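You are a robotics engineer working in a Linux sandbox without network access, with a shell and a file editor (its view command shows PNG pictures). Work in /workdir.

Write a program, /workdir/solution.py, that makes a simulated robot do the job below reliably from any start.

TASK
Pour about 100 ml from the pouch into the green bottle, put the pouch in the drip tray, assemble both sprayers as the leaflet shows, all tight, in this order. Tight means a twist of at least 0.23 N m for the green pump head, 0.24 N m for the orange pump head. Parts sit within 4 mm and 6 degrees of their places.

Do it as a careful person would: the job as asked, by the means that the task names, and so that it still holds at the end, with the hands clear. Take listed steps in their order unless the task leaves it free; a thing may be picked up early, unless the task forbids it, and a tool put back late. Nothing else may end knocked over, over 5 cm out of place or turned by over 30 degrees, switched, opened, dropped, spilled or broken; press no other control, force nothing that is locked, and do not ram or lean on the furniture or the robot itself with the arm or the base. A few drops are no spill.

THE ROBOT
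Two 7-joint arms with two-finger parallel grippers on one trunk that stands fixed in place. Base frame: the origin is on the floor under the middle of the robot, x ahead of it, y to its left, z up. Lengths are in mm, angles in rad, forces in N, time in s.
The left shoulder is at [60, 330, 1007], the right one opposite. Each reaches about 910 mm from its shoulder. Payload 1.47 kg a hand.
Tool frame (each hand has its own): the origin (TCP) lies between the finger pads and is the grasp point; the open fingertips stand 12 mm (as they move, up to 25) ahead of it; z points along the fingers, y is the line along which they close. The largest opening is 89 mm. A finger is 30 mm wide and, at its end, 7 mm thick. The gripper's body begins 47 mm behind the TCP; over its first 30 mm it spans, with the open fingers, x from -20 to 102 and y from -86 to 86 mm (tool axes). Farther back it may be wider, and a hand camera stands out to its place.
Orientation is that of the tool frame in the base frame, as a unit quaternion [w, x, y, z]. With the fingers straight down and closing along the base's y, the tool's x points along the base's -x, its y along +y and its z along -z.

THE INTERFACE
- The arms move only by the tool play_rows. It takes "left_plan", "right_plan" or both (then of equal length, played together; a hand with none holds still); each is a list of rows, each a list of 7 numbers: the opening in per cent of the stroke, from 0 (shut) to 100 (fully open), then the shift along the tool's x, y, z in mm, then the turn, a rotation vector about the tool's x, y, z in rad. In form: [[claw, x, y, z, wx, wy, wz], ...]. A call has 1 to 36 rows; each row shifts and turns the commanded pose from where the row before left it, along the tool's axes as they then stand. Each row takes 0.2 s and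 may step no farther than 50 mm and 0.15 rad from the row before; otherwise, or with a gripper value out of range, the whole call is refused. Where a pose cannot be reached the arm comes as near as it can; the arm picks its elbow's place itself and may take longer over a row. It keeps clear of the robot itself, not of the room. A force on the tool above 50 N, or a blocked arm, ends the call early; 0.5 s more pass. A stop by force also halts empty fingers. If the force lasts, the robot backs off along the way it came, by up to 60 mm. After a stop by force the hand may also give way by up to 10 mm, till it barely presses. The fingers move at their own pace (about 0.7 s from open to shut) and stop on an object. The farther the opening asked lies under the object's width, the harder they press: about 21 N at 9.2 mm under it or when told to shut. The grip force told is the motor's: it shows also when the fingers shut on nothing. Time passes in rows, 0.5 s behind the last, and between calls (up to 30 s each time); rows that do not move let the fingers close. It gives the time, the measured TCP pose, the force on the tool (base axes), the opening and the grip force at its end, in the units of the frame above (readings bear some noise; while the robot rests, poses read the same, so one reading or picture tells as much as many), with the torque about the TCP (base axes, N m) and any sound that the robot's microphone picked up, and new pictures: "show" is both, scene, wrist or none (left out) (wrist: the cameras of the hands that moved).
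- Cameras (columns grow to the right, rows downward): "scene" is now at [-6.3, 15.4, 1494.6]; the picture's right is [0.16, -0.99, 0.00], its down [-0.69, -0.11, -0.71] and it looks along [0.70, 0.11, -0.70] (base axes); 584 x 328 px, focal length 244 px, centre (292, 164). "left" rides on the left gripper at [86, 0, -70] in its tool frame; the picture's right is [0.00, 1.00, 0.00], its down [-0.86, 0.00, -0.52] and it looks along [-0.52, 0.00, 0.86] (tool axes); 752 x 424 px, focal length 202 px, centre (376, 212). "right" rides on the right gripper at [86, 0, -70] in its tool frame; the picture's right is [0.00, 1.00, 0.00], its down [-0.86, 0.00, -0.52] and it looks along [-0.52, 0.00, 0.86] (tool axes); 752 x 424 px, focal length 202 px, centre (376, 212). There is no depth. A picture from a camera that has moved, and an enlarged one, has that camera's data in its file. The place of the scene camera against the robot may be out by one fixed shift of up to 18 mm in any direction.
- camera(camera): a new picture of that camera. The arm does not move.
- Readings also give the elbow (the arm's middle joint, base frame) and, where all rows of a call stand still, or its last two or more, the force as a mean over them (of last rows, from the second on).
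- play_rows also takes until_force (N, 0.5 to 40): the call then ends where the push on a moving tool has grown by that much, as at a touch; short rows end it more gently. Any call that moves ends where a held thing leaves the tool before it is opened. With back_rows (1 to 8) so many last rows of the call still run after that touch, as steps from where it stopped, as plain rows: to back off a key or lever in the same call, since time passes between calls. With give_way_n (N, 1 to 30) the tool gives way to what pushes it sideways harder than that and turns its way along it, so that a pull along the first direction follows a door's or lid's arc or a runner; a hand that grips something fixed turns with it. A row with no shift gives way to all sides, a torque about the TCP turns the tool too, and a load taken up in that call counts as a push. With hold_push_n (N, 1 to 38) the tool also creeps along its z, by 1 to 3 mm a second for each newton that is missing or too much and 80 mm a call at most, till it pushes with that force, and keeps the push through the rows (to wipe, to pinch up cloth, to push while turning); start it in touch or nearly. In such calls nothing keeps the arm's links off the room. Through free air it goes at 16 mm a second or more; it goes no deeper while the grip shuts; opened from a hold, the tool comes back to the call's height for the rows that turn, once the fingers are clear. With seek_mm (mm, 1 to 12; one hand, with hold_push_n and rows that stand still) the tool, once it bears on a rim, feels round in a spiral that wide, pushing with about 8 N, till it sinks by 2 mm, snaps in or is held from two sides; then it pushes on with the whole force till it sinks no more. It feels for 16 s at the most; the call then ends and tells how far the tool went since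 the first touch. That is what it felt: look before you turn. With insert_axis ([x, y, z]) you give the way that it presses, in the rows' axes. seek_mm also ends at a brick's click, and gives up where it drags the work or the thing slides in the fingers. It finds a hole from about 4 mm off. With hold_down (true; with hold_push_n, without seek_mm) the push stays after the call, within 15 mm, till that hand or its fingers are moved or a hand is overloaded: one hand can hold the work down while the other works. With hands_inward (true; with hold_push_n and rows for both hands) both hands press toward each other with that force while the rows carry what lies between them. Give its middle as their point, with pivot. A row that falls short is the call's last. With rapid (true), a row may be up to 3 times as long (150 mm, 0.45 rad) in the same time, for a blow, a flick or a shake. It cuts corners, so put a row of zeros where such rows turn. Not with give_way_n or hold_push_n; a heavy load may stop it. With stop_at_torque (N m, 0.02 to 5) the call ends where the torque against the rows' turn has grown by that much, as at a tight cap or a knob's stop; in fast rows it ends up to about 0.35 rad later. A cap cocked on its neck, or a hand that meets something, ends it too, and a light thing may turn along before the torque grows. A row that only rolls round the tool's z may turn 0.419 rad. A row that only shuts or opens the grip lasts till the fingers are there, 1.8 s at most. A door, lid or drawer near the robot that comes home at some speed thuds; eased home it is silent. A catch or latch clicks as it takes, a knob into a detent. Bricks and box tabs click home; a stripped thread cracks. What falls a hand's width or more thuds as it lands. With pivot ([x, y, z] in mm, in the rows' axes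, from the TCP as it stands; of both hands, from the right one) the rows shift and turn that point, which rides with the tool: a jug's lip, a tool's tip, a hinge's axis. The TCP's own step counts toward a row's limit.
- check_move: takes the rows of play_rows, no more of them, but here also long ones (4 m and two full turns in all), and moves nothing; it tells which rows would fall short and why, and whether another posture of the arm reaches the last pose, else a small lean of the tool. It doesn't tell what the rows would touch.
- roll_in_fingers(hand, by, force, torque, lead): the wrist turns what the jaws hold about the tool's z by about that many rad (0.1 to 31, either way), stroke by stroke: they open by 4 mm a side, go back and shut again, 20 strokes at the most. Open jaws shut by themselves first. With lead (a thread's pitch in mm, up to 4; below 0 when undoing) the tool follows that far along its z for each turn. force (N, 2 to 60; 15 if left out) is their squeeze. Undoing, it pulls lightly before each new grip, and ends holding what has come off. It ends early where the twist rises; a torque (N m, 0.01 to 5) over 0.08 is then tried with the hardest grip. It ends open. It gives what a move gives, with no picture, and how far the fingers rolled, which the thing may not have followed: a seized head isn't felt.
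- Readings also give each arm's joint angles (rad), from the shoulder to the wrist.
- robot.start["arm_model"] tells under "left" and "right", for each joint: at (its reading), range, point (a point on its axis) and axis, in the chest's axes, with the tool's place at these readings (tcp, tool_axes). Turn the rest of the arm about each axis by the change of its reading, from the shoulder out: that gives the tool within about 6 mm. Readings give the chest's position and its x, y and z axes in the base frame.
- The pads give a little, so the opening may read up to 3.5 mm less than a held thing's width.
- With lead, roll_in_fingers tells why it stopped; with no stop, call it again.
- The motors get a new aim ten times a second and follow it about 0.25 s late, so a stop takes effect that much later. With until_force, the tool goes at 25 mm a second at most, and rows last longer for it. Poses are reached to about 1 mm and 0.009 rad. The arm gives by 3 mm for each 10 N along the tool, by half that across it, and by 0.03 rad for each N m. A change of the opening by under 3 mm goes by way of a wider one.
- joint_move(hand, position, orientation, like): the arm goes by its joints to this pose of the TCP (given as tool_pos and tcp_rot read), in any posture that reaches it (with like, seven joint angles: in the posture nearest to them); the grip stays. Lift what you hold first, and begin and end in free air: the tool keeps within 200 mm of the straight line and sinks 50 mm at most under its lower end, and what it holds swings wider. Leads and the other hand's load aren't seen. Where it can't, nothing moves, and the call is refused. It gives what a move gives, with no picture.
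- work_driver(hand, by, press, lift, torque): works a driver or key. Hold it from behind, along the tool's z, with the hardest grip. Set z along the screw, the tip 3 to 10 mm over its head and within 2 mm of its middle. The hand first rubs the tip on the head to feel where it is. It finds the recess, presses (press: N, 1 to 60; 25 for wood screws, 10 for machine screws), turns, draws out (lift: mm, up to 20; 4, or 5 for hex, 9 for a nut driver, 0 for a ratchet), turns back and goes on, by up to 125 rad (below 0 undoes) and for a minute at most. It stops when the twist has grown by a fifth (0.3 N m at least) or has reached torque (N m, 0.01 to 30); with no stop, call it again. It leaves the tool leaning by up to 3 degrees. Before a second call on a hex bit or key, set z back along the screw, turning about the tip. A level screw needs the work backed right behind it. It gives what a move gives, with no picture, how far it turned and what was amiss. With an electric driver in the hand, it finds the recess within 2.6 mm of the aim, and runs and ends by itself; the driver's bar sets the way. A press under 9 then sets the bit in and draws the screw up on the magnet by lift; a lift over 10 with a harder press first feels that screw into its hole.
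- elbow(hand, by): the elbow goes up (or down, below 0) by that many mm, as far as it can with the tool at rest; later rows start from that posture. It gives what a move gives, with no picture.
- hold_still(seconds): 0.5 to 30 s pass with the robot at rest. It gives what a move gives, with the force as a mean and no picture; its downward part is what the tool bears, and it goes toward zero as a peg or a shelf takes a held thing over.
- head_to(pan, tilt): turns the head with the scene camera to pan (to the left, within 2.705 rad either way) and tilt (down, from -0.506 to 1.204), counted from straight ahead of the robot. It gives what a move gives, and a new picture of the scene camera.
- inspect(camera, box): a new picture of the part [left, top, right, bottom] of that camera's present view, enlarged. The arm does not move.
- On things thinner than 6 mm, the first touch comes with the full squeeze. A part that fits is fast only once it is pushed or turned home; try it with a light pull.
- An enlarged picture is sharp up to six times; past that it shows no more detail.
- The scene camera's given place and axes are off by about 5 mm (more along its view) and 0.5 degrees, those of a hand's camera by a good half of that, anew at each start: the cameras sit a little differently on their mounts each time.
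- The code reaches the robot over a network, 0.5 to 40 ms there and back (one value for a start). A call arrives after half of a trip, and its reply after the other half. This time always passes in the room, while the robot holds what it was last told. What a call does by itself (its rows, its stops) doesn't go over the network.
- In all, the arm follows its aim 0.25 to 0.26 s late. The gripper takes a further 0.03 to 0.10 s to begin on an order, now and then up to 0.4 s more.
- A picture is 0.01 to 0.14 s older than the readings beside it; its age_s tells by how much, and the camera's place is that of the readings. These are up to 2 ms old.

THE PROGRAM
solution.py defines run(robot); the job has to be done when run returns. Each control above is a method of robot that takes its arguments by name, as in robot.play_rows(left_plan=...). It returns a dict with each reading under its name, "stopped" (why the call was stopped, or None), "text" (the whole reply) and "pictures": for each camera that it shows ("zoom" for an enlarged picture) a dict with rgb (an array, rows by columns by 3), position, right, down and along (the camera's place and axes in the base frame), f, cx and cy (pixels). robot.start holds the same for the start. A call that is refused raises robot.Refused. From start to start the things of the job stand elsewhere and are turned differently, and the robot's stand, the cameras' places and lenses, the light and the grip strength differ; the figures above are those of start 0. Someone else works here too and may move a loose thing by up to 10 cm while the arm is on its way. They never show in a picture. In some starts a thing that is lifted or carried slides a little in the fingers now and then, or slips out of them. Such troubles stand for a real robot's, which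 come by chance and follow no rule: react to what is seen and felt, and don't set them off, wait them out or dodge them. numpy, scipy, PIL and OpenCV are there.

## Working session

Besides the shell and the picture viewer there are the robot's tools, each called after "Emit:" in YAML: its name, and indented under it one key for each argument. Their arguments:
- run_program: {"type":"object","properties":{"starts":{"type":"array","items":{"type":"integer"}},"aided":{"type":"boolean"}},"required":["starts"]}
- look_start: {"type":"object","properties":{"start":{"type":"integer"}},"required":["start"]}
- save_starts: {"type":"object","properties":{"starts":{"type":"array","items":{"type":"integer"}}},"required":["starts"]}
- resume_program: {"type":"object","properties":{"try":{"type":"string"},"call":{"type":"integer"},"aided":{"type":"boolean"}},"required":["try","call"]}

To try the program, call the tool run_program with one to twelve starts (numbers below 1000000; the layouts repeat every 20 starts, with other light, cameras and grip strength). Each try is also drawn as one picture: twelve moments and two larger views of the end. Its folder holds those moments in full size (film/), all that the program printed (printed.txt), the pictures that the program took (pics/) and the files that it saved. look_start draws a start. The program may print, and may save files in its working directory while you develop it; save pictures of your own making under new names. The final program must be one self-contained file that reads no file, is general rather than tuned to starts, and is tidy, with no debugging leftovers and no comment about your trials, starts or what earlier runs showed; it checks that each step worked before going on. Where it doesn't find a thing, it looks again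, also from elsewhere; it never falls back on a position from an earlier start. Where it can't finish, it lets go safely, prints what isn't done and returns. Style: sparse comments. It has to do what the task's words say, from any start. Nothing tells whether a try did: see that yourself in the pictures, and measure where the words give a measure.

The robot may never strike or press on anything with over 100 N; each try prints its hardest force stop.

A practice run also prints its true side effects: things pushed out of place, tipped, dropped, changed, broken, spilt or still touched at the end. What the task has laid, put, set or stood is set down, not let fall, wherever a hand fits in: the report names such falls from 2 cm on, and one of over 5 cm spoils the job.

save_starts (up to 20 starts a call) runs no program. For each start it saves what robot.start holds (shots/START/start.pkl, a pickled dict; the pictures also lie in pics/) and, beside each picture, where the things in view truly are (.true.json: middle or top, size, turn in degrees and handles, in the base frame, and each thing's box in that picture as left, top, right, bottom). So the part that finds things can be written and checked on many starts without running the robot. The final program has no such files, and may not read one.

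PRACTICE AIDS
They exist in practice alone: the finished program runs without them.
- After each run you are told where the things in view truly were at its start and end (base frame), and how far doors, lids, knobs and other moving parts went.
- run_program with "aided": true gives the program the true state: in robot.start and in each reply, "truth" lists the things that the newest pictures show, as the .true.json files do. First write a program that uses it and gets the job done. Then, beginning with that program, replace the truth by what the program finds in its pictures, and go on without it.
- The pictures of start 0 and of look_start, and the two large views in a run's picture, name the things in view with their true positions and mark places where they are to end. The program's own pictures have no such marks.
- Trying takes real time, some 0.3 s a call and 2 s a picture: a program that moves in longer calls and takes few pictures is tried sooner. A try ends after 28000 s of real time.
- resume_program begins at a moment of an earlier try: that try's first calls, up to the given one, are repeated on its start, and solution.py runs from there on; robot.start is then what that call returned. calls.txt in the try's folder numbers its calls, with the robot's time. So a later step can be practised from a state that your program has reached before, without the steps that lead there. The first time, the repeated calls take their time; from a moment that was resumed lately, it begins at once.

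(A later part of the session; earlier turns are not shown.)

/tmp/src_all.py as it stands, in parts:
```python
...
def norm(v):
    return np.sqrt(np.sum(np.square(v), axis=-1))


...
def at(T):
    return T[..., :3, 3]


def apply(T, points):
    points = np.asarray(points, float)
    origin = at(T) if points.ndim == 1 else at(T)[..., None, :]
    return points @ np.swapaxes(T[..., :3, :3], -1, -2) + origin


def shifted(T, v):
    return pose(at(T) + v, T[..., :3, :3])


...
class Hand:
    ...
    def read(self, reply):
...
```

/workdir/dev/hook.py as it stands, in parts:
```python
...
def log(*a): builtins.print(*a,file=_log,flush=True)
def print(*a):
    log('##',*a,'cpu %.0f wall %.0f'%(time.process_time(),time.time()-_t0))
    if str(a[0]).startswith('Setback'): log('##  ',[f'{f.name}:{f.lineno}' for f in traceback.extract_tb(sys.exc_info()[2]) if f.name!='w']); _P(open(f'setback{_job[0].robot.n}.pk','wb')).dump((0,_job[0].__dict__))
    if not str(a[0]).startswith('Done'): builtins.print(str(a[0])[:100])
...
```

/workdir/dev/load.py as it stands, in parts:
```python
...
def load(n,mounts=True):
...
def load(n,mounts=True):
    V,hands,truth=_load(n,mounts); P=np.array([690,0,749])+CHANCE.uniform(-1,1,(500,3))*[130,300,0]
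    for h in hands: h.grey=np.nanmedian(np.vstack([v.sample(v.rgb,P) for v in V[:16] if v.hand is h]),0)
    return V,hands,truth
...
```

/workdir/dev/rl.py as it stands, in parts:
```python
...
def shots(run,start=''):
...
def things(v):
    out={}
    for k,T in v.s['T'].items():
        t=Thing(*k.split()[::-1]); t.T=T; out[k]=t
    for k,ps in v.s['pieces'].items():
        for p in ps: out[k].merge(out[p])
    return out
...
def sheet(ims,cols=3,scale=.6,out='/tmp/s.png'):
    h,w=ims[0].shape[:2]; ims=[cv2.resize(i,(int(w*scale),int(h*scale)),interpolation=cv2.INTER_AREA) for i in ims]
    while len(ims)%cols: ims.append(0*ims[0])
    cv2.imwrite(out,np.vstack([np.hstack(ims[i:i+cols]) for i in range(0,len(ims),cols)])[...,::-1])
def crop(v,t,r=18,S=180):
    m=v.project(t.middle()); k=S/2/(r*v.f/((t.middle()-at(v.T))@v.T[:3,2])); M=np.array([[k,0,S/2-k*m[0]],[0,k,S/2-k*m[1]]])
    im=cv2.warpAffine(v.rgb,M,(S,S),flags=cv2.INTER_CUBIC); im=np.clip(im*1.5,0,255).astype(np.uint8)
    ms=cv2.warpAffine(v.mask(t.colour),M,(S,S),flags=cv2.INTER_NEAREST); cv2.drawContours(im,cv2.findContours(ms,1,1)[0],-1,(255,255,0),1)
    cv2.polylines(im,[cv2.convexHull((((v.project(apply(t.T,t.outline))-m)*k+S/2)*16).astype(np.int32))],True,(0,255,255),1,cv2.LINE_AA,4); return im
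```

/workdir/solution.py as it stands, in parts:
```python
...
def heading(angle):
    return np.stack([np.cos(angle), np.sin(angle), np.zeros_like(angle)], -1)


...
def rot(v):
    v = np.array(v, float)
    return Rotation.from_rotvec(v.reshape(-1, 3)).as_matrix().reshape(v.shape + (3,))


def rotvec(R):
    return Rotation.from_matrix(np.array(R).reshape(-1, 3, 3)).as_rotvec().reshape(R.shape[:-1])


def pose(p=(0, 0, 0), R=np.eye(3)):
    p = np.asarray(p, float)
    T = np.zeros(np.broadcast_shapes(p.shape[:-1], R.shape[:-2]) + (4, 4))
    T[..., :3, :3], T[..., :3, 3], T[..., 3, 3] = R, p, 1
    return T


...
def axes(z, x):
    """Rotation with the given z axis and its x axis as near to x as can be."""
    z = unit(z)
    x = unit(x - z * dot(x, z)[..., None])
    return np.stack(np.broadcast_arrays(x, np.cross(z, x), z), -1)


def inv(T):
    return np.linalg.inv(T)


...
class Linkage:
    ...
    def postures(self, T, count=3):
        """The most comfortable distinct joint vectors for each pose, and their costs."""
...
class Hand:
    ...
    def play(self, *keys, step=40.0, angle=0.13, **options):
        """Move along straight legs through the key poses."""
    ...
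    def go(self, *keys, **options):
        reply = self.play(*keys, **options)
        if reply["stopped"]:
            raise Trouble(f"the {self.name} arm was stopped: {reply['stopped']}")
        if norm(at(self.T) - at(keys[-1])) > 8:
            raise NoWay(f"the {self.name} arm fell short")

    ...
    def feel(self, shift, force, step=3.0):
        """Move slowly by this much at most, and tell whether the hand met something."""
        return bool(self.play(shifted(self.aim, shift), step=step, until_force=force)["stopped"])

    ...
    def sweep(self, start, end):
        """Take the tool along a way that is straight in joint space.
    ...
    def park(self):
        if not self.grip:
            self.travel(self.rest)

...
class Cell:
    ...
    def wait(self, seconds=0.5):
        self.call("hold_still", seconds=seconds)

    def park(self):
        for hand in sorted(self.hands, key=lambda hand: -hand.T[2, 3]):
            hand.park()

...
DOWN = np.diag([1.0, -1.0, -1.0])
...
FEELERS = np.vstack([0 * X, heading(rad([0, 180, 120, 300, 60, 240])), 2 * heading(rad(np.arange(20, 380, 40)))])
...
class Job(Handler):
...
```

```bash
cd /workdir; cat > sn.py <<'E'
import re,sys
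for f in sys.argv[1:]:
    print('---',f); out=[]
    for l in open(f'/workdir/runs/{f}/log.txt'):
        if l.startswith('## STEP'):
            if len(out)>1: print(' '.join(out))
            out=[' '.join(l.split()[3:-3])+':']
        if l.startswith('## Setback'): out.append('[SB '+l[12:45].strip()+']')
        m=re.match(r'#(\d+) t=\d+ (\S+) ~\S+ [LR] \[(.*?)\] F\[(.*?)\]',l)
        if m and (m[2].startswith('feel<insert') or m[2].startswith('press_home')):
            import numpy as np
            p=np.array(m[3].split(),float); F=np.array(m[4].split(),float)
            out.append(('I' if m[2][0]=='f' else 'p')+'%.1f/%.0f'%(np.linalg.norm(p-p0),np.linalg.norm(F))+('*' if 'snap' in l[60:] else '')+('' if 'stopped' in l or m[2][0]!='f' else '~'))
        if m and m[2].startswith('settle<insert'):
            import numpy as np
            p0=np.array(m[3].split(),float)
    print(' '.join(out))
E
python3 sn.py $(for n in 0 1 3 6 8 9 10 11 14 16 17; do echo 050_start$n; done) | grep -v "^line_up\|^site_holder" | cut -c1-420
```

```text
--- 050_start0
fit_bottle green: I36.3/2
fit_head green: I20.6/1
snap_on trigger green: I22.6/1 p23.8/3 p24.9/4 p25.2/4 p26.3/7* p25.9/3
snap_on nozzle green: I8.4/2 p9.2/3 p9.8/6 p11.3/5 p13.1/6 p14.0/8 p16.8/7* p14.0/2
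snap_on hood green: I26.1/1* p26.2/1
--- 050_start1
fit_bottle green: I35.3/1
fit_head green: I19.2/1
snap_on trigger green: I15.1/0 I15.6/1 I25.0/1* p24.6/2
snap_on nozzle green: I7.4/1 I7.2/1 I6.2/1 I5.8/1 I9.7/2 p9.9/3 p10.4/5 p11.6/7 p12.9/8 p15.1/7* p14.9/2
snap_on hood green: I27.6/1* p27.2/2
--- 050_start3
fit_bottle orange: I37.0/1
fit_head orange: I10.1/1 I10.2/2 I20.8/1
snap_on trigger orange: I7.8/1 I8.4/1 I8.7/1 I8.6/1 I8.6/2 I9.8/2 I9.7/1 I10.4/1 I10.1/1 I10.6/1 I10.2/2 I9.7/1 I10.2/1 I9.8/2 I11.1/1 I9.5/1 [SB the orange trigger does not go in] I13.8/1 I6.8/1 I23.9/2* p23.8/3
snap_on nozzle orange: I6.7/2 I8.8/2 p10.0/3 p10.7/5 p11.9/6 p12.9/7 p14.3/10 p17.1/7* p14.7/2
snap_on hood orange: I7.2/2 I7.2/1 I6.0/1 I25.9/2 p26.3/4* p25.5/3
--- 050_start6
fit_bottle green: I11.5/1 I11.5/1 I11.3/2 I11.1/1 I10.7/0 I11.7/1 I11.3/1 I10.7/1 I11.0/2 I11.4/2 I7.4/1 I7.7/1 I8.1/1 I7.3/1 I10.9/2 I11.8/1 [SB the green bottle does not go in.] I11.7/1 I12.4/1 I8.0/2 I10.8/1 I10.6/1 I36.5/1
fit_head green: I9.4/1 I10.1/1 I10.1/0 I9.4/1 I10.5/1 I10.2/1 I9.9/1 I9.9/0 I9.6/2 I10.2/1 I19.7/1
snap_on trigger green: I13.8/2 I5.8/0 I16.1/1 I14.7/1 I6.4/2 I14.6/1 I14.3/1 I7.3/1 I6.2/1 I14.4/1 I25.0/4* p25.0/5
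snap_on nozzle green: I7.2/1 I7.9/1 I7.0/1 I7.8/1 p8.3/4 p9.0/6 p10.1/7 p10.8/7 p12.0/9 p15.4/8* p13.5/3
snap_on hood green: I10.1/1 I8.8/2 I9.7/1 I10.2/1 I9.9/1 I28.5/1* p28.0/2
--- 050_start8
fit_bottle green: I35.9/1
fit_head green: I18.0/2
snap_on trigger green: I18.8/2 I9.3/1 I27.4/2* p25.9/3
snap_on nozzle green: I8.8/1 I9.6/1 p10.5/2 p12.0/6 p13.1/8 p14.0/10 p15.1/10 p16.1/11 p17.3/13 p10.8/5 p85.3/3 p14.0/2
snap_on hood green: [SB the green hood slipped out of the] I26.9/1* p26.9/1
--- 050_start9
fit_bottle orange: I9.9/1 I9.2/1 I36.1/1
fit_head orange: [SB the orange head has been moved. c] I19.2/1
snap_on trigger orange: I8.6/2 I8.4/1 I18.0/2 I11.7/3 I9.3/1 I10.6/1 I19.1/2 I11.5/1 I12.6/2 I14.0/1 I22.5/2 p22.9/3 p23.7/5 p24.9/8 p26.4/11 p31.8/4* p27.1/3 [SB the right arm fell short. cpu 84]
snap_on nozzle orange: I9.6/2 p10.6/4 p11.5/5 p12.9/8 p14.6/9 p15.0/10 p16.8/10 p18.8/11 p11.7/6* p11.6/5 p14.0/2
snap_on hood orange: I6.6/1 I6.2/1 I6.9/1 I7.9/1 I6.2/1 I6.4/2 I5.2/1 I6.7/1 I7.4/1 I7.8/1 I7.0/1 I7.2/1 I7.1/1 I5.6/1 I7.3/2 I6.4/1 [SB the orange hood does not go in. c] I7.0/1 I6.1/2 I6.9/1 I7.0/1 I6.3/1 I8.1/1 I7.2/1 I6.2/1 I7.2/2 I7.2/1 I6.4/1 I7.0/1 I6.5/1
--- 050_start10
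fit_bottle orange: I9.6/1 I9.5/2 I7.2/1 I9.6/1 I8.3/1 I9.9/1 I9.3/1 I10.1/1 I35.0/1
fit_head orange: I10.5/1 I20.0/2
snap_on trigger orange: [SB the orange trigger is not to be s] [SB the orange trigger is not to be s] [SB the orange trigger is not to be s]
snap_on nozzle orange: I11.3/1 p12.4/5 p13.0/6 p13.8/5 p15.1/7 p16.5/9 p19.0/7 p20.9/10* p16.9/4
snap_on hood orange: [SB the orange head is not where it w] [SB the orange head is not where it w] [SB the orange head is not where it w]
--- 050_start11
fit_bottle green: I36.4/1
fit_head green: I20.5/2
snap_on trigger green: I4.3/1 I5.9/1 I14.6/1 I13.2/2 I6.5/1 I7.8/1 I15.2/0 I7.9/2 I8.1/2 I15.6/0 I16.6/1 I18.6/3 I26.9/2* p26.3/4
snap_on nozzle green: I7.6/1 p8.0/2 p8.8/5 p10.2/5 p11.6/7 p13.7/6* p12.8/2
snap_on hood green: [SB the green hood has been moved. cp] I26.2/1* p26.1/2
--- 050_start14
fit_bottle orange: [SB the orange bottle has been moved.] [SB the orange bottle slipped out of] I34.9/1
fit_head orange: I10.7/1 I19.2/0
snap_on trigger orange: [SB the fingers missed the orange tri] I6.3/1 I5.7/1 I13.9/2 I7.2/1 I6.7/1 I7.1/2 I7.3/2 I7.7/1 I7.0/1 I7.4/2 I16.3/2 I10.2/1 I15.2/2 I7.7/1 I7.8/1 I7.8/2 [SB the orange trigger does not go in] I8.4/2 I6.6/1 I15.3/2 I16.0/2 I8.0/1 I8.1/0 I8.5/1 I7.9/1 I8.7/1 I9.3/1 I17.7/1 I18.5/1 I17.8/3 I9.5/1 I8.0/2 I10.2/0 [SB the orange trigger does not go in]
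snap_on nozzle orange: I10.4/3 p10.6/2 p11.4/6 p12.8/7 p13.3/6 p14.4/8 p15.3/10 p17.9/11* p14.4/2
snap_on hood orange:
--- 050_start16
fit_bottle green: I36.2/1
fit_tube green: [SB the green tube slipped out of the] I154.0/1
fit_head green: I9.3/0 I18.4/1
snap_on trigger green: I7.1/1 I6.9/2 I24.7/1* p24.3/3
snap_on nozzle green: I6.6/2 I8.2/1 I9.9/1 p10.1/3 p10.8/6 p12.2/9 p13.7/9 p16.6/8* p15.4/4
snap_on hood green: I26.8/1* p26.8/1
--- 050_start17
fit_bottle green: [SB the green bottle has been moved.] I37.0/1
fit_head green: I17.2/1
snap_on trigger green: I15.6/1 I8.9/3 I26.4/2* p25.9/4
snap_on nozzle green: [SB the green nozzle is not where it] I7.6/1 I7.7/1 I6.1/1 I6.4/2 I8.1/3 p8.2/3 p8.8/6 p9.7/7 p10.1/7 p11.1/10 p13.0/8 p14.5/11* p13.3/4
snap_on hood green: I27.1/2* p27.0/2
```

```bash
cd /workdir; cat > dev/ex.py <<'E'
from rl import *
N={'bottle':'bottle','head':'pump head','trigger':'trigger lever','nozzle':'nozzle','hood':'sprayer hood'}
M={'bottle':[0,0,75],'head':[1,0,26],'trigger':[0,0,7],'nozzle':[0,0,8.4],'hood':[0,0,12.2],'holder':[0,0,19],'pouch':[0,0,125.4]}
import re
def exams(run,start,kind):
    V=shots(run,start); L=open(f'/workdir/runs/{run:03d}_start{start}/log.txt').read().split('\n'); cur=[]; out=[]
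    for l in L:
        m=re.match(r'#(\d+) pic \w+ (\S+)',l)
        if m and 'examine' in m[2]:
            if m[2].startswith('photo<examine'): cur=[]
            cur.append(V[int(m[1])])
        m=re.match(r'== examine (\w+) '+kind,l)
        if m: out.append((m[1],cur))
    return out
def true(v,t):
    c=v.s['truth'][f'{t.colour} {N[t.kind]}'][0]; return c
def centred(v,t): return shifted(t.T,np.array(true(v,t)['centre'])-apply(t.T,M[t.kind]))
E
./py <<'E'
from ex import *
ims=[]
for s in (0,3,6,9,11,14,16,10):
    c,vs=exams(50,s,'trigger')[0]
    W=things(vs[0]); t=W[c+' trigger']; T=centred(vs[-1],t); print(s,at(T)-at(t.T),true(vs[-1],t)); t.T=T
    ims+=[crop(v,t,42,250) for v in vs[:3]]
sheet(ims,6,.85)
E
```

```text
0 [-1.29  0.85  0.03] {'name': 'green trigger lever', 'centre': [482.0, 141.0, 913.0], 'size': [63.0, 19.0, 14.0], 'yaw': -14.0, 'tilt': 93, 'foot_top_z': [881.0, 945.0], 'n': 383}
3 [-0.29 -0.68 -0.84] {'name': 'orange trigger lever', 'centre': [494.0, -125.0, 913.0], 'size': [63.0, 19.0, 14.0], 'yaw': -85.0, 'tilt': 90, 'foot_top_z': [881.0, 944.0], 'n': 528}
6 [ 0.35 -0.33 -1.08] {'name': 'green trigger lever', 'centre': [515.0, 102.0, 912.0], 'size': [63.0, 19.0, 14.0], 'yaw': -37.0, 'tilt': 91, 'foot_top_z': [881.0, 944.0], 'n': 539}
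9 [ 0.84 -0.75 -0.23] {'name': 'orange trigger lever', 'centre': [554.0, 181.0, 912.0], 'size': [63.0, 19.0, 14.0], 'yaw': 84.0, 'tilt': 90, 'foot_top_z': [881.0, 943.0], 'n': 626}
11 [-1.82  1.51 -0.38] {'name': 'green trigger lever', 'centre': [492.0, 90.0, 913.0], 'size': [63.0, 19.0, 14.0], 'yaw': 19.0, 'tilt': 91, 'foot_top_z': [882.0, 945.0], 'n': 504}
14 [-0.29  0.47 -0.87] {'name': 'orange trigger lever', 'centre': [492.0, -97.0, 912.0], 'size': [63.0, 19.0, 14.0], 'yaw': 33.0, 'tilt': 91, 'foot_top_z': [881.0, 944.0], 'n': 769}
16 [-1.41  0.17 -0.68] {'name': 'green trigger lever', 'centre': [481.0, -17.0, 912.0], 'size': [63.0, 19.0, 14.0], 'yaw': 47.0, 'tilt': 91, 'foot_top_z': [880.0, 943.0], 'n': 690}
10 [-0.47  0.11 -2.26] {'name': 'orange trigger lever', 'centre': [492.0, -100.0, 910.0], 'size': [63.0, 19.0, 14.0], 'yaw': -177.0, 'tilt': 89, 'foot_top_z': [879.0, 942.0], 'n': 587}
```

View /tmp/s.png

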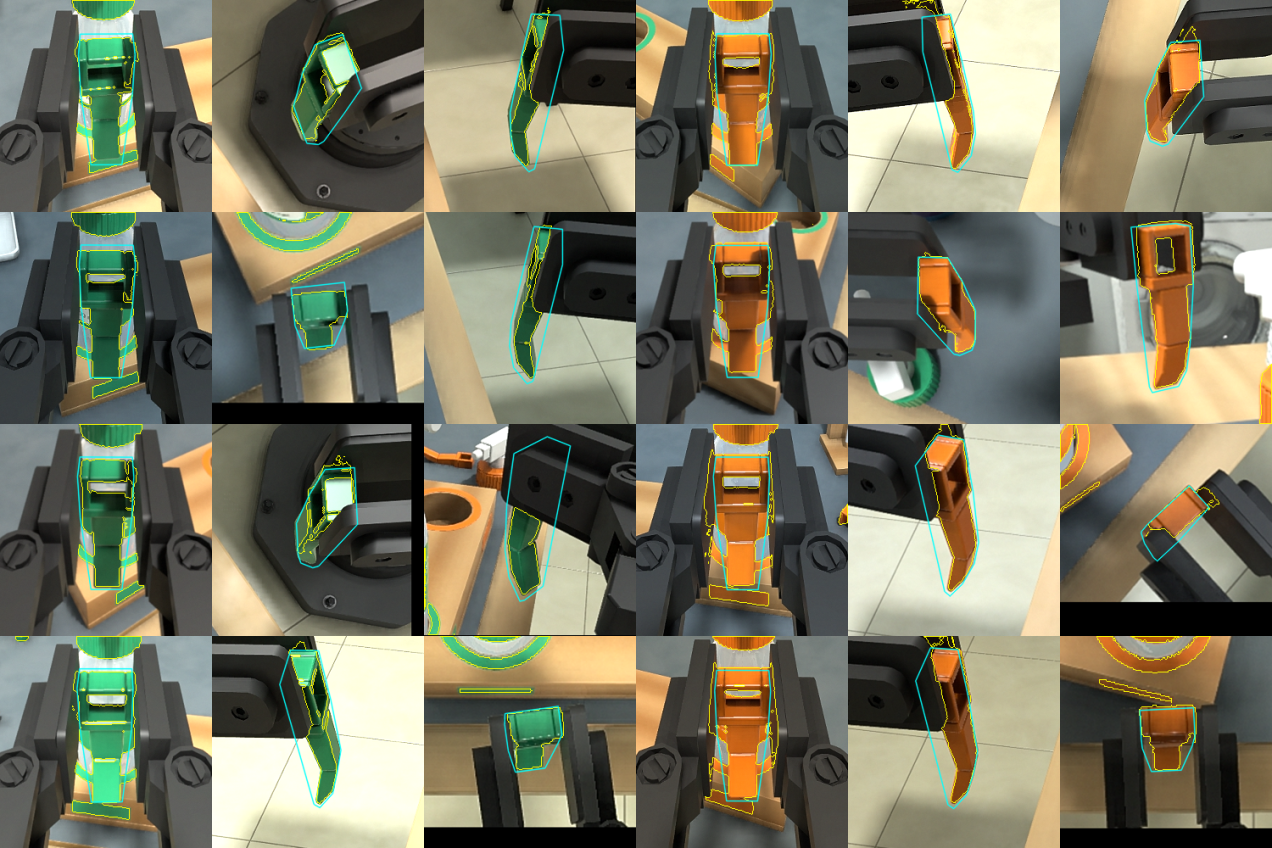

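```bash
cd /workdir; awk '/STEP 10/,/STEP 11/' runs/050_start8/log.txt | tail -32 | cut -c1-210 | grep -v " pic "; grep -B12 "fell short" runs/050_start9/log.txt | cut -c1-330 | tail -9
```

```text
#572 t=826 settle<insert<snap_on ~2.2 R [573.5 -40.9 931.3] F[0.4 0.4 0.3] Tz0.0 w17.3 
#573 t=828 feel<insert<snap_on ~6.9 R [575.3 -31.5 932.5] F[-0.5 0.0 0.7] Tz0.01 w17.3 stopped in row 7 (right hand): the force on the tool changed by as much as was asked; the commanded pose now lies on the ro
#574 t=829 press_home<snap_on<attempt ~2.6 R [575.6 -30.7 932.6] F[0.0 -2.2 1.1] Tz-0.01 w17.3 
#575 t=829 press_home<snap_on<attempt ~2.5 R [575.9 -29.3 933.4] F[-2.8 -4.4 2.3] Tz0.03 w17.3 
!! moved green bottle by [2. 2. 0.] tilt 0>1 yaw 74.0
#576 t=830 press_home<snap_on<attempt ~3.0 R [576.7 -28.4 933.4] F[-3.8 -5.6 3.5] Tz0.05 w17.3 
!! moved green trigger lever by [3. 1. 1.] tilt 90>89 yaw -106.0
#577 t=831 press_home<snap_on<attempt ~2.7 R [577.4 -27.6 933.5] F[-3.4 -7.8 5.6] Tz0.06 w17.3 
!! moved green pump head by [2. 2. 0.] tilt 0>1 yaw -105.0
#578 t=832 press_home<snap_on<attempt ~2.7 R [578.2 -26.7 933.6] F[-4.2 -7.9 3.7] Tz0.09 w17.3 
#579 t=832 press_home<snap_on<attempt ~2.7 R [578.7 -25.9 934.1] F[-5.0 -8.8 3.6] Tz0.06 w17.3 
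!! moved green trigger lever by [2. 2. 0.] tilt 89>89 yaw -121.0
#580 t=833 press_home<snap_on<attempt ~2.7 R [579.2 -24.7 933.6] F[-5.9 -10.2 4.9] Tz0.09 w17.3 
#581 t=834 press_home<snap_on<attempt ~3.0 R [574.8 -30.6 934.2] F[2.0 4.1 -3.0] Tz-0.05 w17.3 
!! moved green bottle by [-2. -3.  1.] tilt 1>1 yaw 74.0
!! moved green pump head by [-2. -4.  1.] tilt 1>1 yaw -106.0
!! moved green trigger lever by [-4. -5.  1.] tilt 89>90 yaw -133.0
#582 t=840 press_home<snap_on<attempt ~18.4 L [594.3 39.0 952.6] F[-2.03 -1.61 1.34] Tz-0.04 w16.1 R [574.7 -30.5 934.2] F[2.55 2.82 -1.96] Tz-0.08 w17.3 
#583 t=841 press_home<snap_on<attempt ~2.2 R [576.6 -27.4 933.3] F[-0.5 -1.7 -1.3] Tz-0.03 w17.3 
!! moved green bottle by [ 1.  3. -1.] tilt 1>1 yaw 74.0
!! moved green pump head by [ 1.  3. -1.] tilt 1>1 yaw -105.0
!! moved green trigger lever by [ 1.  3. -1.] tilt 90>89 yaw -124.0
#584 t=842 jaws<withdraw<let_go ~2.6 R [576.3 -26.4 933.8] F[0.18 -0.31 -0.02] Tz0.01 w33.4 
#585 t=843 withdraw<let_go<snap_on ~3.9 R [564.8 -70.1 933.3] F[-0.4 -0.6 0.1] Tz0.01 w33.4 
#586 t=844 jaws<withdraw<snap_on ~2.3 L [595.7 41.2 951.6] F[-0.09 -0.23 0.23] Tz-0.03 w31.9 
!! moved green pump head by [-2. -3.  0.] tilt 1>0 yaw -105.0
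!! moved green trigger lever by [-2. -3. -1.] tilt 89>90 yaw -12.0
!! moved green nozzle by [-3. -2. -1.] tilt 110>110 yaw -90.0
#587 t=845 withdraw<snap_on<attempt ~1.6 L [595.6 41.1 996.8] F[-0.4 -0.8 -0.7] Tz0.0 w31.9 
## Done: fit the green nozzle. cpu 45 wall 1682
#588 t=846 run<run<<module> ~1.1 L [595.7 41.1 996.9] F[0.08 0.0 -0.41] Tz-0.01 w31.9 R [565.1 -70.0 933.2] F[-0.01 0.18 -0.11] Tz0.0 w33.4 
## STEP 11 snap_on hood green at call 588
!! moved orange bottle by [ 3. -3.  0.] tilt 2>2 yaw 101.0
!! moved orange pump head by [ 3. -2.  0.] tilt 2>2 yaw 113.0
#688 t=1062 withdraw<let_go<snap_on ~3.0 L [550.2 181.2 945.1] F[0.7 0.6 -0.1] Tz0.02 w35.5 
#689 t=1062 jaws<withdraw<snap_on ~2.1 R [601.0 75.6 952.1] F[0.23 0.05 0.18] Tz0.01 w32.0 
!! moved orange bottle by [-3.  3. -1.] tilt 2>0 yaw 101.0
!! moved orange pump head by [-4.  5.  0.] tilt 2>0 yaw 113.0
!! moved orange trigger lever by [-5.  5. -2.] tilt 92>94 yaw -67.0
#690 t=1064 withdraw<snap_on<attempt ~2.2 R [613.6 48.2 984.6] F[0.0 -0.3 0.9] Tz0.01 w32.0 
## Setback: the right arm fell short. cpu 84 wall 1946
```

```bash
cd /workdir; cat > dr.py <<'E'
import re,sys,glob,numpy as np
np.set_printoptions(precision=1,suppress=True,linewidth=200)
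D={}
for f in sorted(glob.glob(f'/workdir/runs/{sys.argv[1]}_*/log.txt')):
    S=[]
    for l in open(f):
        if l.startswith('## STEP'): k=l.split()[3]; k=l.split()[4] if k=='snap_on' else k; first=True
        m=re.match(r'#(\d+) t=\d+ (\S+) ~\S+ [LR] \[(.*?)\] F\[(.*?)\]',l)
        if not m: continue
        p=np.array(m[3].split(),float)
        if m[2].startswith('settle<insert'): S.append(p)
        elif m[2].startswith('feel<insert'):
            D.setdefault((k,first),[]).append(np.r_[len(S),S[-1]-S[0],p-S[-1],p-S[0]]); S=[]; first=False
for k,v in D.items():
    v=np.array(v); print(k,len(v),'mean',v.mean(0),'sd',v.std(0))
for k in ('trigger','nozzle','hood','fit_head'): print(k); print(np.array(D[k,True])[:,:7])
E
python3 dr.py 050
```

```text
('fit_bottle', True) 11 mean [  2.7   0.1  -0.2  -0.1   0.3  -0.5 -29.1   0.4  -0.7 -29.2] sd [ 0.4  0.7  0.7  1.   0.4  0.8 11.5  0.9  1.2 11.6]
('fit_head', True) 11 mean [  2.6   0.2  -0.2  -1.1  -0.2   0.2 -14.9   0.   -0.  -16. ] sd [0.6 0.7 0.9 1.4 0.7 0.8 4.7 1.1 0.9 5. ]
('trigger', True) 10 mean [ 2.4 -0.3 -0.2 -0.1  9.6  0.5  0.4  9.3  0.3  0.3] sd [0.8 0.9 1.1 0.7 5.6 7.1 0.9 5.7 7.3 1.3]
('nozzle', True) 11 mean [ 2.8 -0.2 -0.3  0.1  4.7  1.9  0.3  4.5  1.6  0.4] sd [0.4 1.  1.3 0.6 2.3 6.4 0.6 2.5 6.  0.8]
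('hood', True) 9 mean [  2.8  -0.2  -0.1  -0.   -0.1  -0.  -20.5  -0.4  -0.1 -20.5] sd [0.4 0.9 1.1 0.9 0.4 0.6 8.9 1.2 1.5 9.3]
('trigger', False) 89 mean [ 2.7 -0.1 -0.1 -0.  10.3 -2.1  0.1 10.2 -2.2  0.1] sd [0.6 0.8 0.8 0.8 4.9 6.2 0.7 4.9 6.  1.1]
('nozzle', False) 15 mean [ 2.7 -0.  -0.1  0.2  6.4  1.1  0.2  6.3  1.   0.4] sd [0.6 0.8 0.8 0.7 2.3 3.7 0.7 2.2 4.1 0.8]
('fit_bottle', False) 31 mean [  2.6   0.3   0.    0.5   0.1   0.2 -12.5   0.4   0.3 -12. ] sd [0.8 0.7 0.7 0.8 0.6 0.6 7.8 0.8 0.9 7.8]
('fit_head', False) 15 mean [  2.3   0.   -0.1   0.3   0.1  -0.  -13.2   0.2  -0.1 -12.9] sd [0.8 0.7 0.6 0.9 0.4 0.5 4.6 0.9 0.9 4.7]
('fit_tube', True) 1 mean [   3.     1.4   -0.1   -0.1   -2.    -0.3 -154.    -0.6   -0.4 -154.1] sd [0. 0. 0. 0. 0. 0. 0. 0. 0. 0.]
('hood', False) 36 mean [ 2.7  0.4  0.1  0.4 -0.1  0.3 -8.2  0.3  0.4 -7.8] sd [0.6 0.7 0.7 0.9 0.5 0.5 4.7 0.9 0.8 4.9]
trigger
[[ 3.  -1.1  0.1 -0.4 21.7 -6.   1.3]
 [ 3.  -0.2 -1.1  0.5 14.6 -3.7 -1.1]
 [ 3.   0.7 -2.7 -1.2  3.9 -1.6  0.6]
 [ 2.  -1.1 -1.1  0.4  6.3 -0.7 -0.1]
 [ 3.   1.3  1.4  0.4  7.   0.5  0.8]
 [ 1.   0.   0.   0.  13.7  7.4  0.2]
 [ 1.   0.   0.   0.   7.6  1.6  0.9]
 [ 2.  -0.1  1.  -1.6 13.5 -2.9 -0.4]
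 [ 3.  -1.7 -0.1  0.9  4.2 18.2  2.1]
 [ 3.  -1.2  0.1  0.1  3.9 -7.7  0. ]]
nozzle
[[ 3.  -1.   0.3  0.2  4.5 -7.   1. ]
 [ 3.  -1.1 -0.1  0.2  7.1 -2.1  0.4]
 [ 3.   1.7 -2.3  0.4  1.5 11.2 -0.7]
 [ 3.   1.8 -0.2  0.6  7.5  1.4  0.2]
 [ 3.  -0.8  1.3  0.3  2.9 10.   0.2]
 [ 3.  -0.1  0.  -0.7  6.6  0.1 -0.7]
 [ 2.  -0.3 -1.5 -0.2  6.9  3.2  0.7]
 [ 3.  -0.3 -0.1 -1.4  1.1  6.6  0.7]
 [ 3.  -0.1  1.9  0.6  6.8 -2.3  0.2]
 [ 3.  -0.8 -2.3  0.9  2.7  8.3  0.8]
 [ 2.  -1.2 -0.3 -0.2  3.7 -8.8  0.9]]
hood
[[  3.    0.    0.2  -0.1   0.1   0.  -26.1]
 [  2.   -0.1  -1.1  -0.3  -0.8   0.1 -27.6]
 [  3.   -2.1  -1.8  -2.   -0.3  -0.6 -26.2]
 [  3.   -1.1   0.2   1.4  -0.2  -0.7 -26.8]
 [  2.    1.1   0.   -0.1   0.2   0.7 -27.1]
 [  3.    0.6  -1.2   0.7   0.2  -0.1  -7.2]
 [  3.   -0.8   0.1   0.7  -0.9  -0.6 -10. ]
 [  3.    0.    2.2  -0.2   0.5   1.1 -26.9]
 [  3.    0.2   0.1  -0.1  -0.1   0.1  -6.6]]
fit_head
[[  3.    0.2  -1.   -0.5  -0.2   1.  -20.6]
 [  2.   -0.1  -0.2  -0.3  -0.6   0.2 -19.2]
 [  3.   -0.2  -1.2   0.9  -0.1   1.  -10.5]
 [  3.   -1.   -1.2  -1.8  -1.4   1.9 -20.4]
 [  3.   -0.2   1.5  -0.3   1.    0.6 -10.6]
 [  3.    0.   -0.2  -1.   -1.2  -0.3  -9.2]
 [  3.    0.6   1.1  -3.9  -0.1  -0.5 -17.2]
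 [  3.    0.2   0.1  -3.3   0.9  -0.8 -10. ]
 [  1.    0.    0.    0.    0.   -0.2  -9.4]
 [  2.    1.8  -1.4  -1.    0.2  -0.3 -18. ]
 [  3.    1.1  -0.1  -0.4  -0.6  -0.4 -19.2]]
```

```bash
cd /workdir; grep -l "seek" runs/*/calls.txt | tr '\n' ' '; grep -h -i "first touch\|spiral\|felt round" runs/0[0-3]*/printed.txt runs/0[0-3]*/log.txt 2>/dev/null | cut -c1-330 | head -20
```

```text
#201 t=276.1 play_ l p[648.4   2.  946.1] F[-0.12  3.68 -0.79] T[-0.02  0.03  0.02] w19.0 oF[-0.41 -2.34  0.7 ] oT[0.03 0.   0.02] the left tool went since the first touch: [2.1, -3.6, 0.0] | heard: snap | stopped in row 2 (left hand): it sank and bears again, or is held from two sides; the commanded pose is now the measured one
```

```bash
cd /workdir; ./py <<'E'
from ex import *
ims=[]
for s in (8,9,16):
    c,vs=exams(50,s,'nozzle')[0]
    W=things(vs[0]); t=W[c+' nozzle']; T=centred(vs[-1],t); t.T=T
    ims+=[crop(v,t,22,250) for v in vs[:3]]
    h=W[c+' head']; ims+=[crop(v,h,50,250) for v in vs[1:3]]
c,vs=exams(50,9,'hood')[0]
W=things(vs[0]); t=W[c+' hood']; t.T=centred(vs[-1],t); ims+=[crop(v,t,40,250) for v in vs[:3]]+[crop(v,W[c+' head'],50,250) for v in vs[1:3]]
sheet(ims,5,1)
E
```

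```text
(no output)
```

View /tmp/s.png

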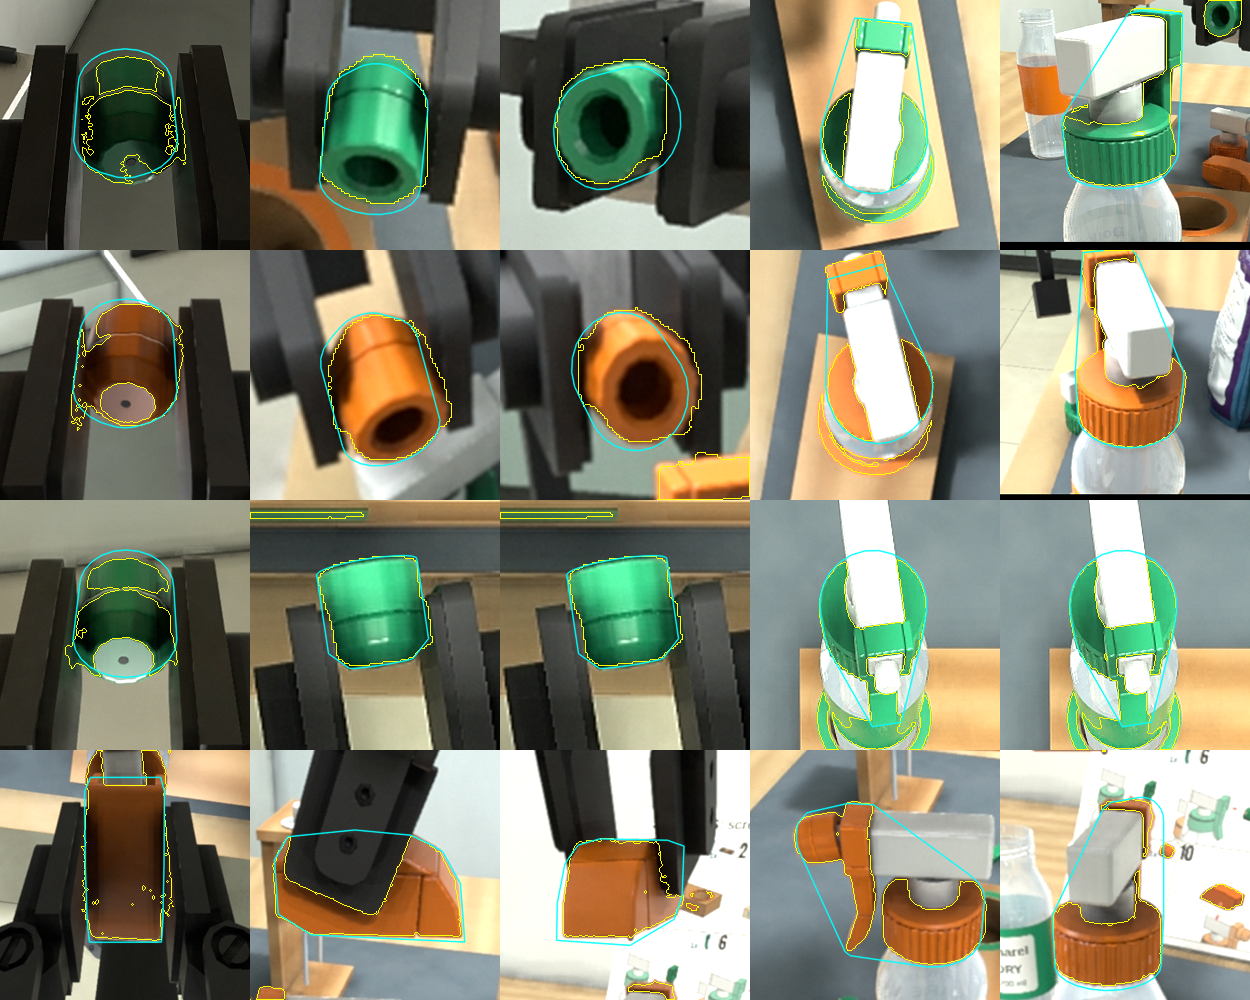

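```bash
cd /workdir; grep -h "feel<insert" runs/050_start6/log.txt | head -2 | cut -c100-; cat runs/050_*/log.txt | grep -o "stopped in row.*" | sed -E 's/[0-9.]+/N/g; s/(left|right)/H/g' | sort | uniq -c; awk '/STEP 3/,/Setback/' runs/050_start6/log.txt | grep "insert" | cut -c1-90 | head -40;  sed -n '/^5[0-9][^0-9]/p' runs/050_start6/calls.txt | head -2 | cut -c1-300; ls runs/050_start6
```

```text
7 (left hand): the force on the tool changed by as much as was asked; the commanded pose now lies on the row's line, as far along as the tool got
 6 (left hand): the force on the tool changed by as much as was asked; the commanded pose now lies on the row's line, as far along as the tool got
    302 stopped in row N (H hand): the force on the tool changed by as much as was asked; the commanded pose now lies on the row's line, as far along as the tool got
      1 stopped in row N (H hand): the held thing H the tool; the commanded pose is now the measured one
#236 t=360 settle<insert<drop_in ~2.8 L [606.4 72.5 948.7] F[0.2 -0.3 0.4] Tz-0.01 w34.0 
#237 t=361 settle<insert<drop_in ~1.3 L [606.4 73.6 949.8] F[-0.1 -0.1 -0.1] Tz-0.01 w34.0
#238 t=362 settle<insert<drop_in ~1.2 L [607.4 73.6 949.6] F[0.3 0.1 0.0] Tz0.02 w34.0 
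#239 t=364 feel<insert<drop_in ~4.0 L [607.7 72.1 938.2] F[0.9 0.9 0.3] Tz0.0 w34.0 stoppe
#240 t=364 insert<drop_in<fit_bottle ~1.6 L [607.2 71.3 942.8] F[0.0 1.0 0.5] Tz0.02 w34.0
#241 t=365 settle<insert<drop_in ~1.3 L [608.3 72.2 949.7] F[-0.1 1.1 -0.8] Tz-0.02 w34.0 
#242 t=366 settle<insert<drop_in ~1.0 L [608.4 73.3 949.7] F[-0.4 -0.3 0.0] Tz0.03 w34.0 
#243 t=367 settle<insert<drop_in ~1.2 L [608.2 72.3 949.7] F[-0.2 -0.2 -0.2] Tz0.02 w34.0 
#244 t=368 feel<insert<drop_in ~4.0 L [608.5 73.1 938.2] F[0.5 1.0 -0.4] Tz0.0 w34.0 stopp
#245 t=369 insert<drop_in<fit_bottle ~2.3 L [608.2 72.9 942.4] F[0.3 0.3 -0.9] Tz0.01 w34.
#246 t=370 settle<insert<drop_in ~1.4 L [604.2 72.0 949.6] F[0.4 -0.1 -0.6] Tz-0.03 w34.0 
#247 t=371 settle<insert<drop_in ~1.3 L [604.3 72.3 950.3] F[-0.6 -0.7 -0.8] Tz0.01 w34.0 
#248 t=371 settle<insert<drop_in ~1.3 L [605.6 73.3 950.0] F[0.6 0.4 -0.7] Tz0.03 w34.0 
#249 t=373 feel<insert<drop_in ~4.9 L [606.0 73.4 938.7] F[0.9 -1.3 0.7] Tz0.0 w34.0 stopp
#250 t=374 insert<drop_in<fit_bottle ~1.9 L [605.6 73.2 943.2] F[0.4 -0.5 0.2] Tz-0.03 w34
#251 t=375 settle<insert<drop_in ~1.4 L [604.4 74.8 948.6] F[-0.1 -0.4 -0.8] Tz-0.02 w34.0
#252 t=376 settle<insert<drop_in ~1.4 L [605.8 73.6 950.0] F[-0.3 -0.2 0.2] Tz0.02 w34.0 
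#253 t=376 settle<insert<drop_in ~1.2 L [605.8 73.7 950.0] F[-0.3 0.5 0.2] Tz0.01 w34.0 
#254 t=378 feel<insert<drop_in ~4.3 L [606.6 73.8 938.9] F[0.4 0.0 0.7] Tz0.0 w34.0 stoppe
#255 t=379 insert<drop_in<fit_bottle ~1.8 L [606.1 75.2 942.9] F[-0.5 0.5 -1.1] Tz0.03 w34
#256 t=380 settle<insert<drop_in ~1.3 L [606.8 71.8 949.6] F[-0.8 0.2 -0.8] Tz-0.05 w34.0 
#257 t=380 settle<insert<drop_in ~1.3 L [607.7 72.0 949.7] F[-0.4 -0.4 -0.1] Tz0.01 w34.0 
#258 t=381 settle<insert<drop_in ~1.3 L [607.8 70.6 949.7] F[-0.3 1.0 0.0] Tz-0.02 w33.5 
#259 t=383 feel<insert<drop_in ~4.1 L [608.4 71.2 939.0] F[0.1 -0.3 -0.1] Tz0.03 w33.5 sto
#260 t=384 insert<drop_in<fit_bottle ~1.8 L [608.1 71.2 943.2] F[0.1 -0.8 0.0] Tz-0.04 w33
#261 t=384 settle<insert<drop_in ~1.4 L [606.9 74.0 949.5] F[0.1 -0.2 0.0] Tz-0.02 w33.5 
#262 t=385 settle<insert<drop_in ~1.4 L [608.0 73.9 950.9] F[-0.1 0.0 -0.8] Tz-0.02 w33.5 
#263 t=386 settle<insert<drop_in ~1.2 L [607.8 74.0 950.5] F[-0.1 0.3 0.0] Tz0.02 w33.5 
#264 t=388 feel<insert<drop_in ~4.7 L [606.6 74.2 938.9] F[0.3 -0.1 0.8] Tz0.06 w33.5 stop
#265 t=389 insert<drop_in<fit_bottle ~2.4 L [607.8 74.2 942.6] F[-0.3 0.7 -0.9] Tz0.05 w33
#266 t=389 settle<insert<drop_in ~1.4 L [606.9 71.7 949.2] F[0.1 -0.4 -0.2] Tz-0.03 w33.5 
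#267 t=390 settle<insert<drop_in ~1.5 L [605.9 70.4 950.4] F[1.5 -0.4 -0.7] Tz0.03 w33.5 
#268 t=391 settle<insert<drop_in ~1.4 L [605.9 71.7 950.1] F[-0.7 0.1 -0.2] Tz-0.03 w33.5 
#269 t=393 feel<insert<drop_in ~4.7 L [606.0 72.0 938.8] F[0.3 0.4 1.2] Tz-0.01 w33.5 stop
#270 t=394 insert<drop_in<fit_bottle ~1.8 L [605.2 71.2 941.8] F[0.5 -0.3 -0.3] Tz0.04 w33
#271 t=394 settle<insert<drop_in ~1.7 L [609.4 73.2 949.0] F[0.3 0.0 -1.2] Tz0.0 w33.5 
#272 t=395 settle<insert<drop_in ~1.2 L [609.4 73.0 949.5] F[0.0 1.1 0.1] Tz0.03 w33.5 
#273 t=396 settle<insert<drop_in ~1.3 L [610.6 74.3 950.3] F[-0.1 0.1 0.3] Tz0.0 w33.5 
#274 t=398 feel<insert<drop_in ~4.4 L [610.3 74.3 939.6] F[-0.4 -0.5 -0.7] Tz0.02 w33.5 st
#275 t=398 insert<drop_in<fit_bottle ~1.7 L [610.3 74.8 943.5] F[-0.1 0.3 -0.1] Tz0.03 w33
50 67.4 s joint_move
51 68.4 s hold_still
calls.txt
film
film.png
log.txt
pics
printed.txt
setback309.pk
shots.pk
solution.py
state10.pk
state11.pk
state15.pk
state2.pk
state3.pk
state7.pk
state9.pk
```

```bash
cd /workdir/dev; cat > exp_err.py <<'E'

import pickle
def run(robot):
    job=Job(robot); job.park(); job.unseen=[]; out=[]
    for h in job.hands:
      for name,T in (('down',pose([560,60*h.side,1090],rot(np.pi*Z)@DOWN)),('level',pose([480,100*h.side,1080],axes(heading(-0.3*h.side),Z)))):
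        Q,c=h.link.postures(T[None]); q=Q[0,c[0].argmin()]; h.sweep(h.q,q); T=h.aim; way=T[:3,2]
        def rec(tag): out.append((h.name,name,tag,*at(inv(h.aim)@h.T),*rotvec((inv(h.aim)@h.T)[:3,:3])))
        rec('jump')
        for k in range(12):
            S=T@pose(1.5*FEELERS[k]+20*Z)
            h.go(S); rec('go')
            if k%3==0: job.wait(1); rec('wait'); h.play(h.aim); rec('zero')
            h.feel(8*way,3,2.4); rec('feel1')
            h.feel(5*way,3,2.4); rec('feel2')
        h.go(T); h.sweep(h.q,h.rest)
    pickle.dump(out,open('e.pk','wb'))
E
cat src/*.py exp_err.py > ../solution.py
```

```text
(no output)
```

Emit:
run_program:
  starts: [0]
  aided: true

```text
start 0: the program ran to its end; ended at 231 s after 194 calls; force stops 0; side effects: none; picture: runs/051_start0/film.png
truly, at the start (base frame, mm): pouch middle [588.0, 520.0, 869.0], turned 25.0 degrees; green bottle middle [690.0, 210.0, 824.0], turned -90.0 degrees; spray drip top [800.0, 300.0, 753.0], turned -90.0 degrees; bottle holder middle [735.0, 27.0, 768.0], turned -106.0 degrees; dip tube middle [710.0, -244.0, 848.0], turned -90.0 degrees; orange bottle middle [706.0, -376.0, 824.0], turned -141.0 degrees; dip tube middle [710.0, -296.0, 848.0], turned -90.0 degrees; green pump head middle [641.0, 292.0, 775.0], turned -62.0 degrees; green trigger lever middle [531.0, 266.0, 756.0], turned 94.0 degrees; green nozzle middle [697.0, 347.0, 757.0], turned -148.0 degrees; green sprayer hood middle [626.0, 217.0, 761.0], turned -68.0 degrees; orange pump head middle [606.0, -59.0, 775.0], turned -122.0 degrees; orange trigger lever middle [621.0, -267.0, 756.0], turned -94.0 degrees; orange nozzle middle [583.0, -153.0, 757.0], turned -100.0 degrees; orange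 sprayer hood middle [579.0, -385.0, 761.0], turned -35.0 degrees
truly, at the end (base frame, mm): pouch middle [588.0, 520.0, 869.0], turned 25.0 degrees; green bottle middle [690.0, 210.0, 824.0], turned -90.0 degrees; spray drip top [800.0, 300.0, 753.0], turned -90.0 degrees; bottle holder middle [735.0, 27.0, 768.0], turned -106.0 degrees; dip tube middle [710.0, -244.0, 848.0], turned -90.0 degrees; orange bottle middle [706.0, -376.0, 824.0], turned -141.0 degrees; dip tube middle [710.0, -296.0, 848.0], turned -90.0 degrees; green pump head middle [641.0, 292.0, 775.0], turned -62.0 degrees; green trigger lever middle [531.0, 266.0, 756.0], turned 94.0 degrees; green sprayer hood middle [626.0, 217.0, 761.0], turned -68.0 degrees; orange pump head middle [606.0, -59.0, 775.0], turned -122.0 degrees; orange trigger lever middle [621.0, -267.0, 756.0], turned -94.0 degrees; orange nozzle middle [583.0, -153.0, 757.0], turned -100.0 degrees; orange sprayer hood middle [579.0, -385.0, 761.0], turned -35.0 degrees
```

```bash
cd /workdir; python3 - <<'E'
import pickle,numpy as np
np.set_printoptions(precision=2,suppress=True,linewidth=200)
o=pickle.load(open('runs/051_start0/e.pk','rb'))
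for r in o[:20]: print(r[:3],np.array(r[3:])*[1,1,1,1e3,1e3,1e3])
for h in('left','right'):
  for n in('down','level'):
    for t in('go','feel1','feel2'):
        a=np.array([r[3:] for r in o if r[:3]==(h,n,t)])*[1,1,1,1e3,1e3,1e3]; print(h,n,t,a.mean(0),a.std(0))
E
```

```text
('left', 'down', 'jump') [-0.4 -0.5  0.3 -2.  -2.  -0. ]
('left', 'down', 'go') [ 0.1 -0.7 -0.2 -2.  -2.  -2. ]
('left', 'down', 'wait') [ 0.  -0.7 -0.2 -2.  -2.  -4. ]
('left', 'down', 'zero') [ 0.  -0.7 -0.2 -2.  -2.  -4. ]
('left', 'down', 'feel1') [ 0.  -0.2  0.3 -2.  -0.  -2. ]
('left', 'down', 'feel2') [-0.1  0.1 -0.9 -2.  -2.  -4. ]
('left', 'down', 'go') [ 0.2  0.1  0.1 -2.  -2.  -2. ]
('left', 'down', 'feel1') [-0.1  0.2 -0.  -2.  -2.  -4. ]
('left', 'down', 'feel2') [-0.2  0.1  0.5 -2.  -2.  -4. ]
('left', 'down', 'go') [ 0.6  0.5  0.3 -2.  -0.  -4. ]
('left', 'down', 'feel1') [ 0.5  0.5 -0.  -2.  -2.  -4. ]
('left', 'down', 'feel2') [-0.1 -0.1  0.8 -2.  -2.  -2. ]
('left', 'down', 'go') [-0.35  0.1   0.4  -2.   -2.   -2.  ]
('left', 'down', 'wait') [-0.35 -0.1  -0.3  -2.   -2.   -4.  ]
('left', 'down', 'zero') [-0.35 -0.1  -0.3  -2.   -2.   -4.  ]
('left', 'down', 'feel1') [ 0.25 -0.3   0.3  -2.   -2.   -2.  ]
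('left', 'down', 'feel2') [ 0.05 -0.3  -0.3  -2.   -2.   -4.  ]
('left', 'down', 'go') [-0.05 -0.1   0.7  -2.   -2.   -4.  ]
('left', 'down', 'feel1') [ 0.45 -0.3   0.6  -2.   -2.   -4.  ]
('left', 'down', 'feel2') [ 0.55 -0.3  -0.2  -2.   -2.   -4.  ]
left down go [ 0.06 -0.01  0.79 -1.83 -1.33 -2.67] [0.31 0.29 0.58 0.55 0.94 0.94]
left down feel1 [ 0.21 -0.08  0.59 -2.   -1.33 -3.33] [0.26 0.3  0.39 0.   0.94 0.94]
left down feel2 [ 0.06 -0.18  0.54 -2.   -2.   -3.67] [0.27 0.19 0.65 0.   0.   0.75]
left level go [-0.04  0.    0.37 -1.08  2.55  0.5 ] [0.38 0.28 0.46 0.73 0.57 0.66]
left level feel1 [ 0.07  0.06  0.39 -1.16  2.37  0.12] [0.27 0.18 0.52 0.56 0.69 0.5 ]
left level feel2 [-0.12  0.03  0.68 -0.91  2.21  0.33] [0.32 0.2  0.43 0.1  0.69 0.1 ]
right down go [ 0.27 -0.21  0.56 -0.5  -0.17 -0.  ] [0.45 0.3  0.84 0.87 0.55 0.  ]
right down feel1 [ 0.03  0.04  0.47  0.   -0.   -0.  ] [0.34 0.33 0.49 0.   0.   0.  ]
right down feel2 [ 0.02  0.03  0.7  -0.33 -0.   -0.  ] [0.32 0.22 0.32 0.75 0.   0.  ]
right level go [-0.08  0.4   0.29  2.38 -0.09  3.35] [0.4  0.27 0.48 1.16 1.01 0.76]
right level feel1 [-0.01  0.25  0.31  2.48 -0.46  3.29] [0.24 0.35 0.3  1.34 0.67 0.61]
right level feel2 [-0.22  0.22  0.2   2.49 -1.31  3.18] [0.25 0.35 0.54 1.39 1.14 0.47]
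```

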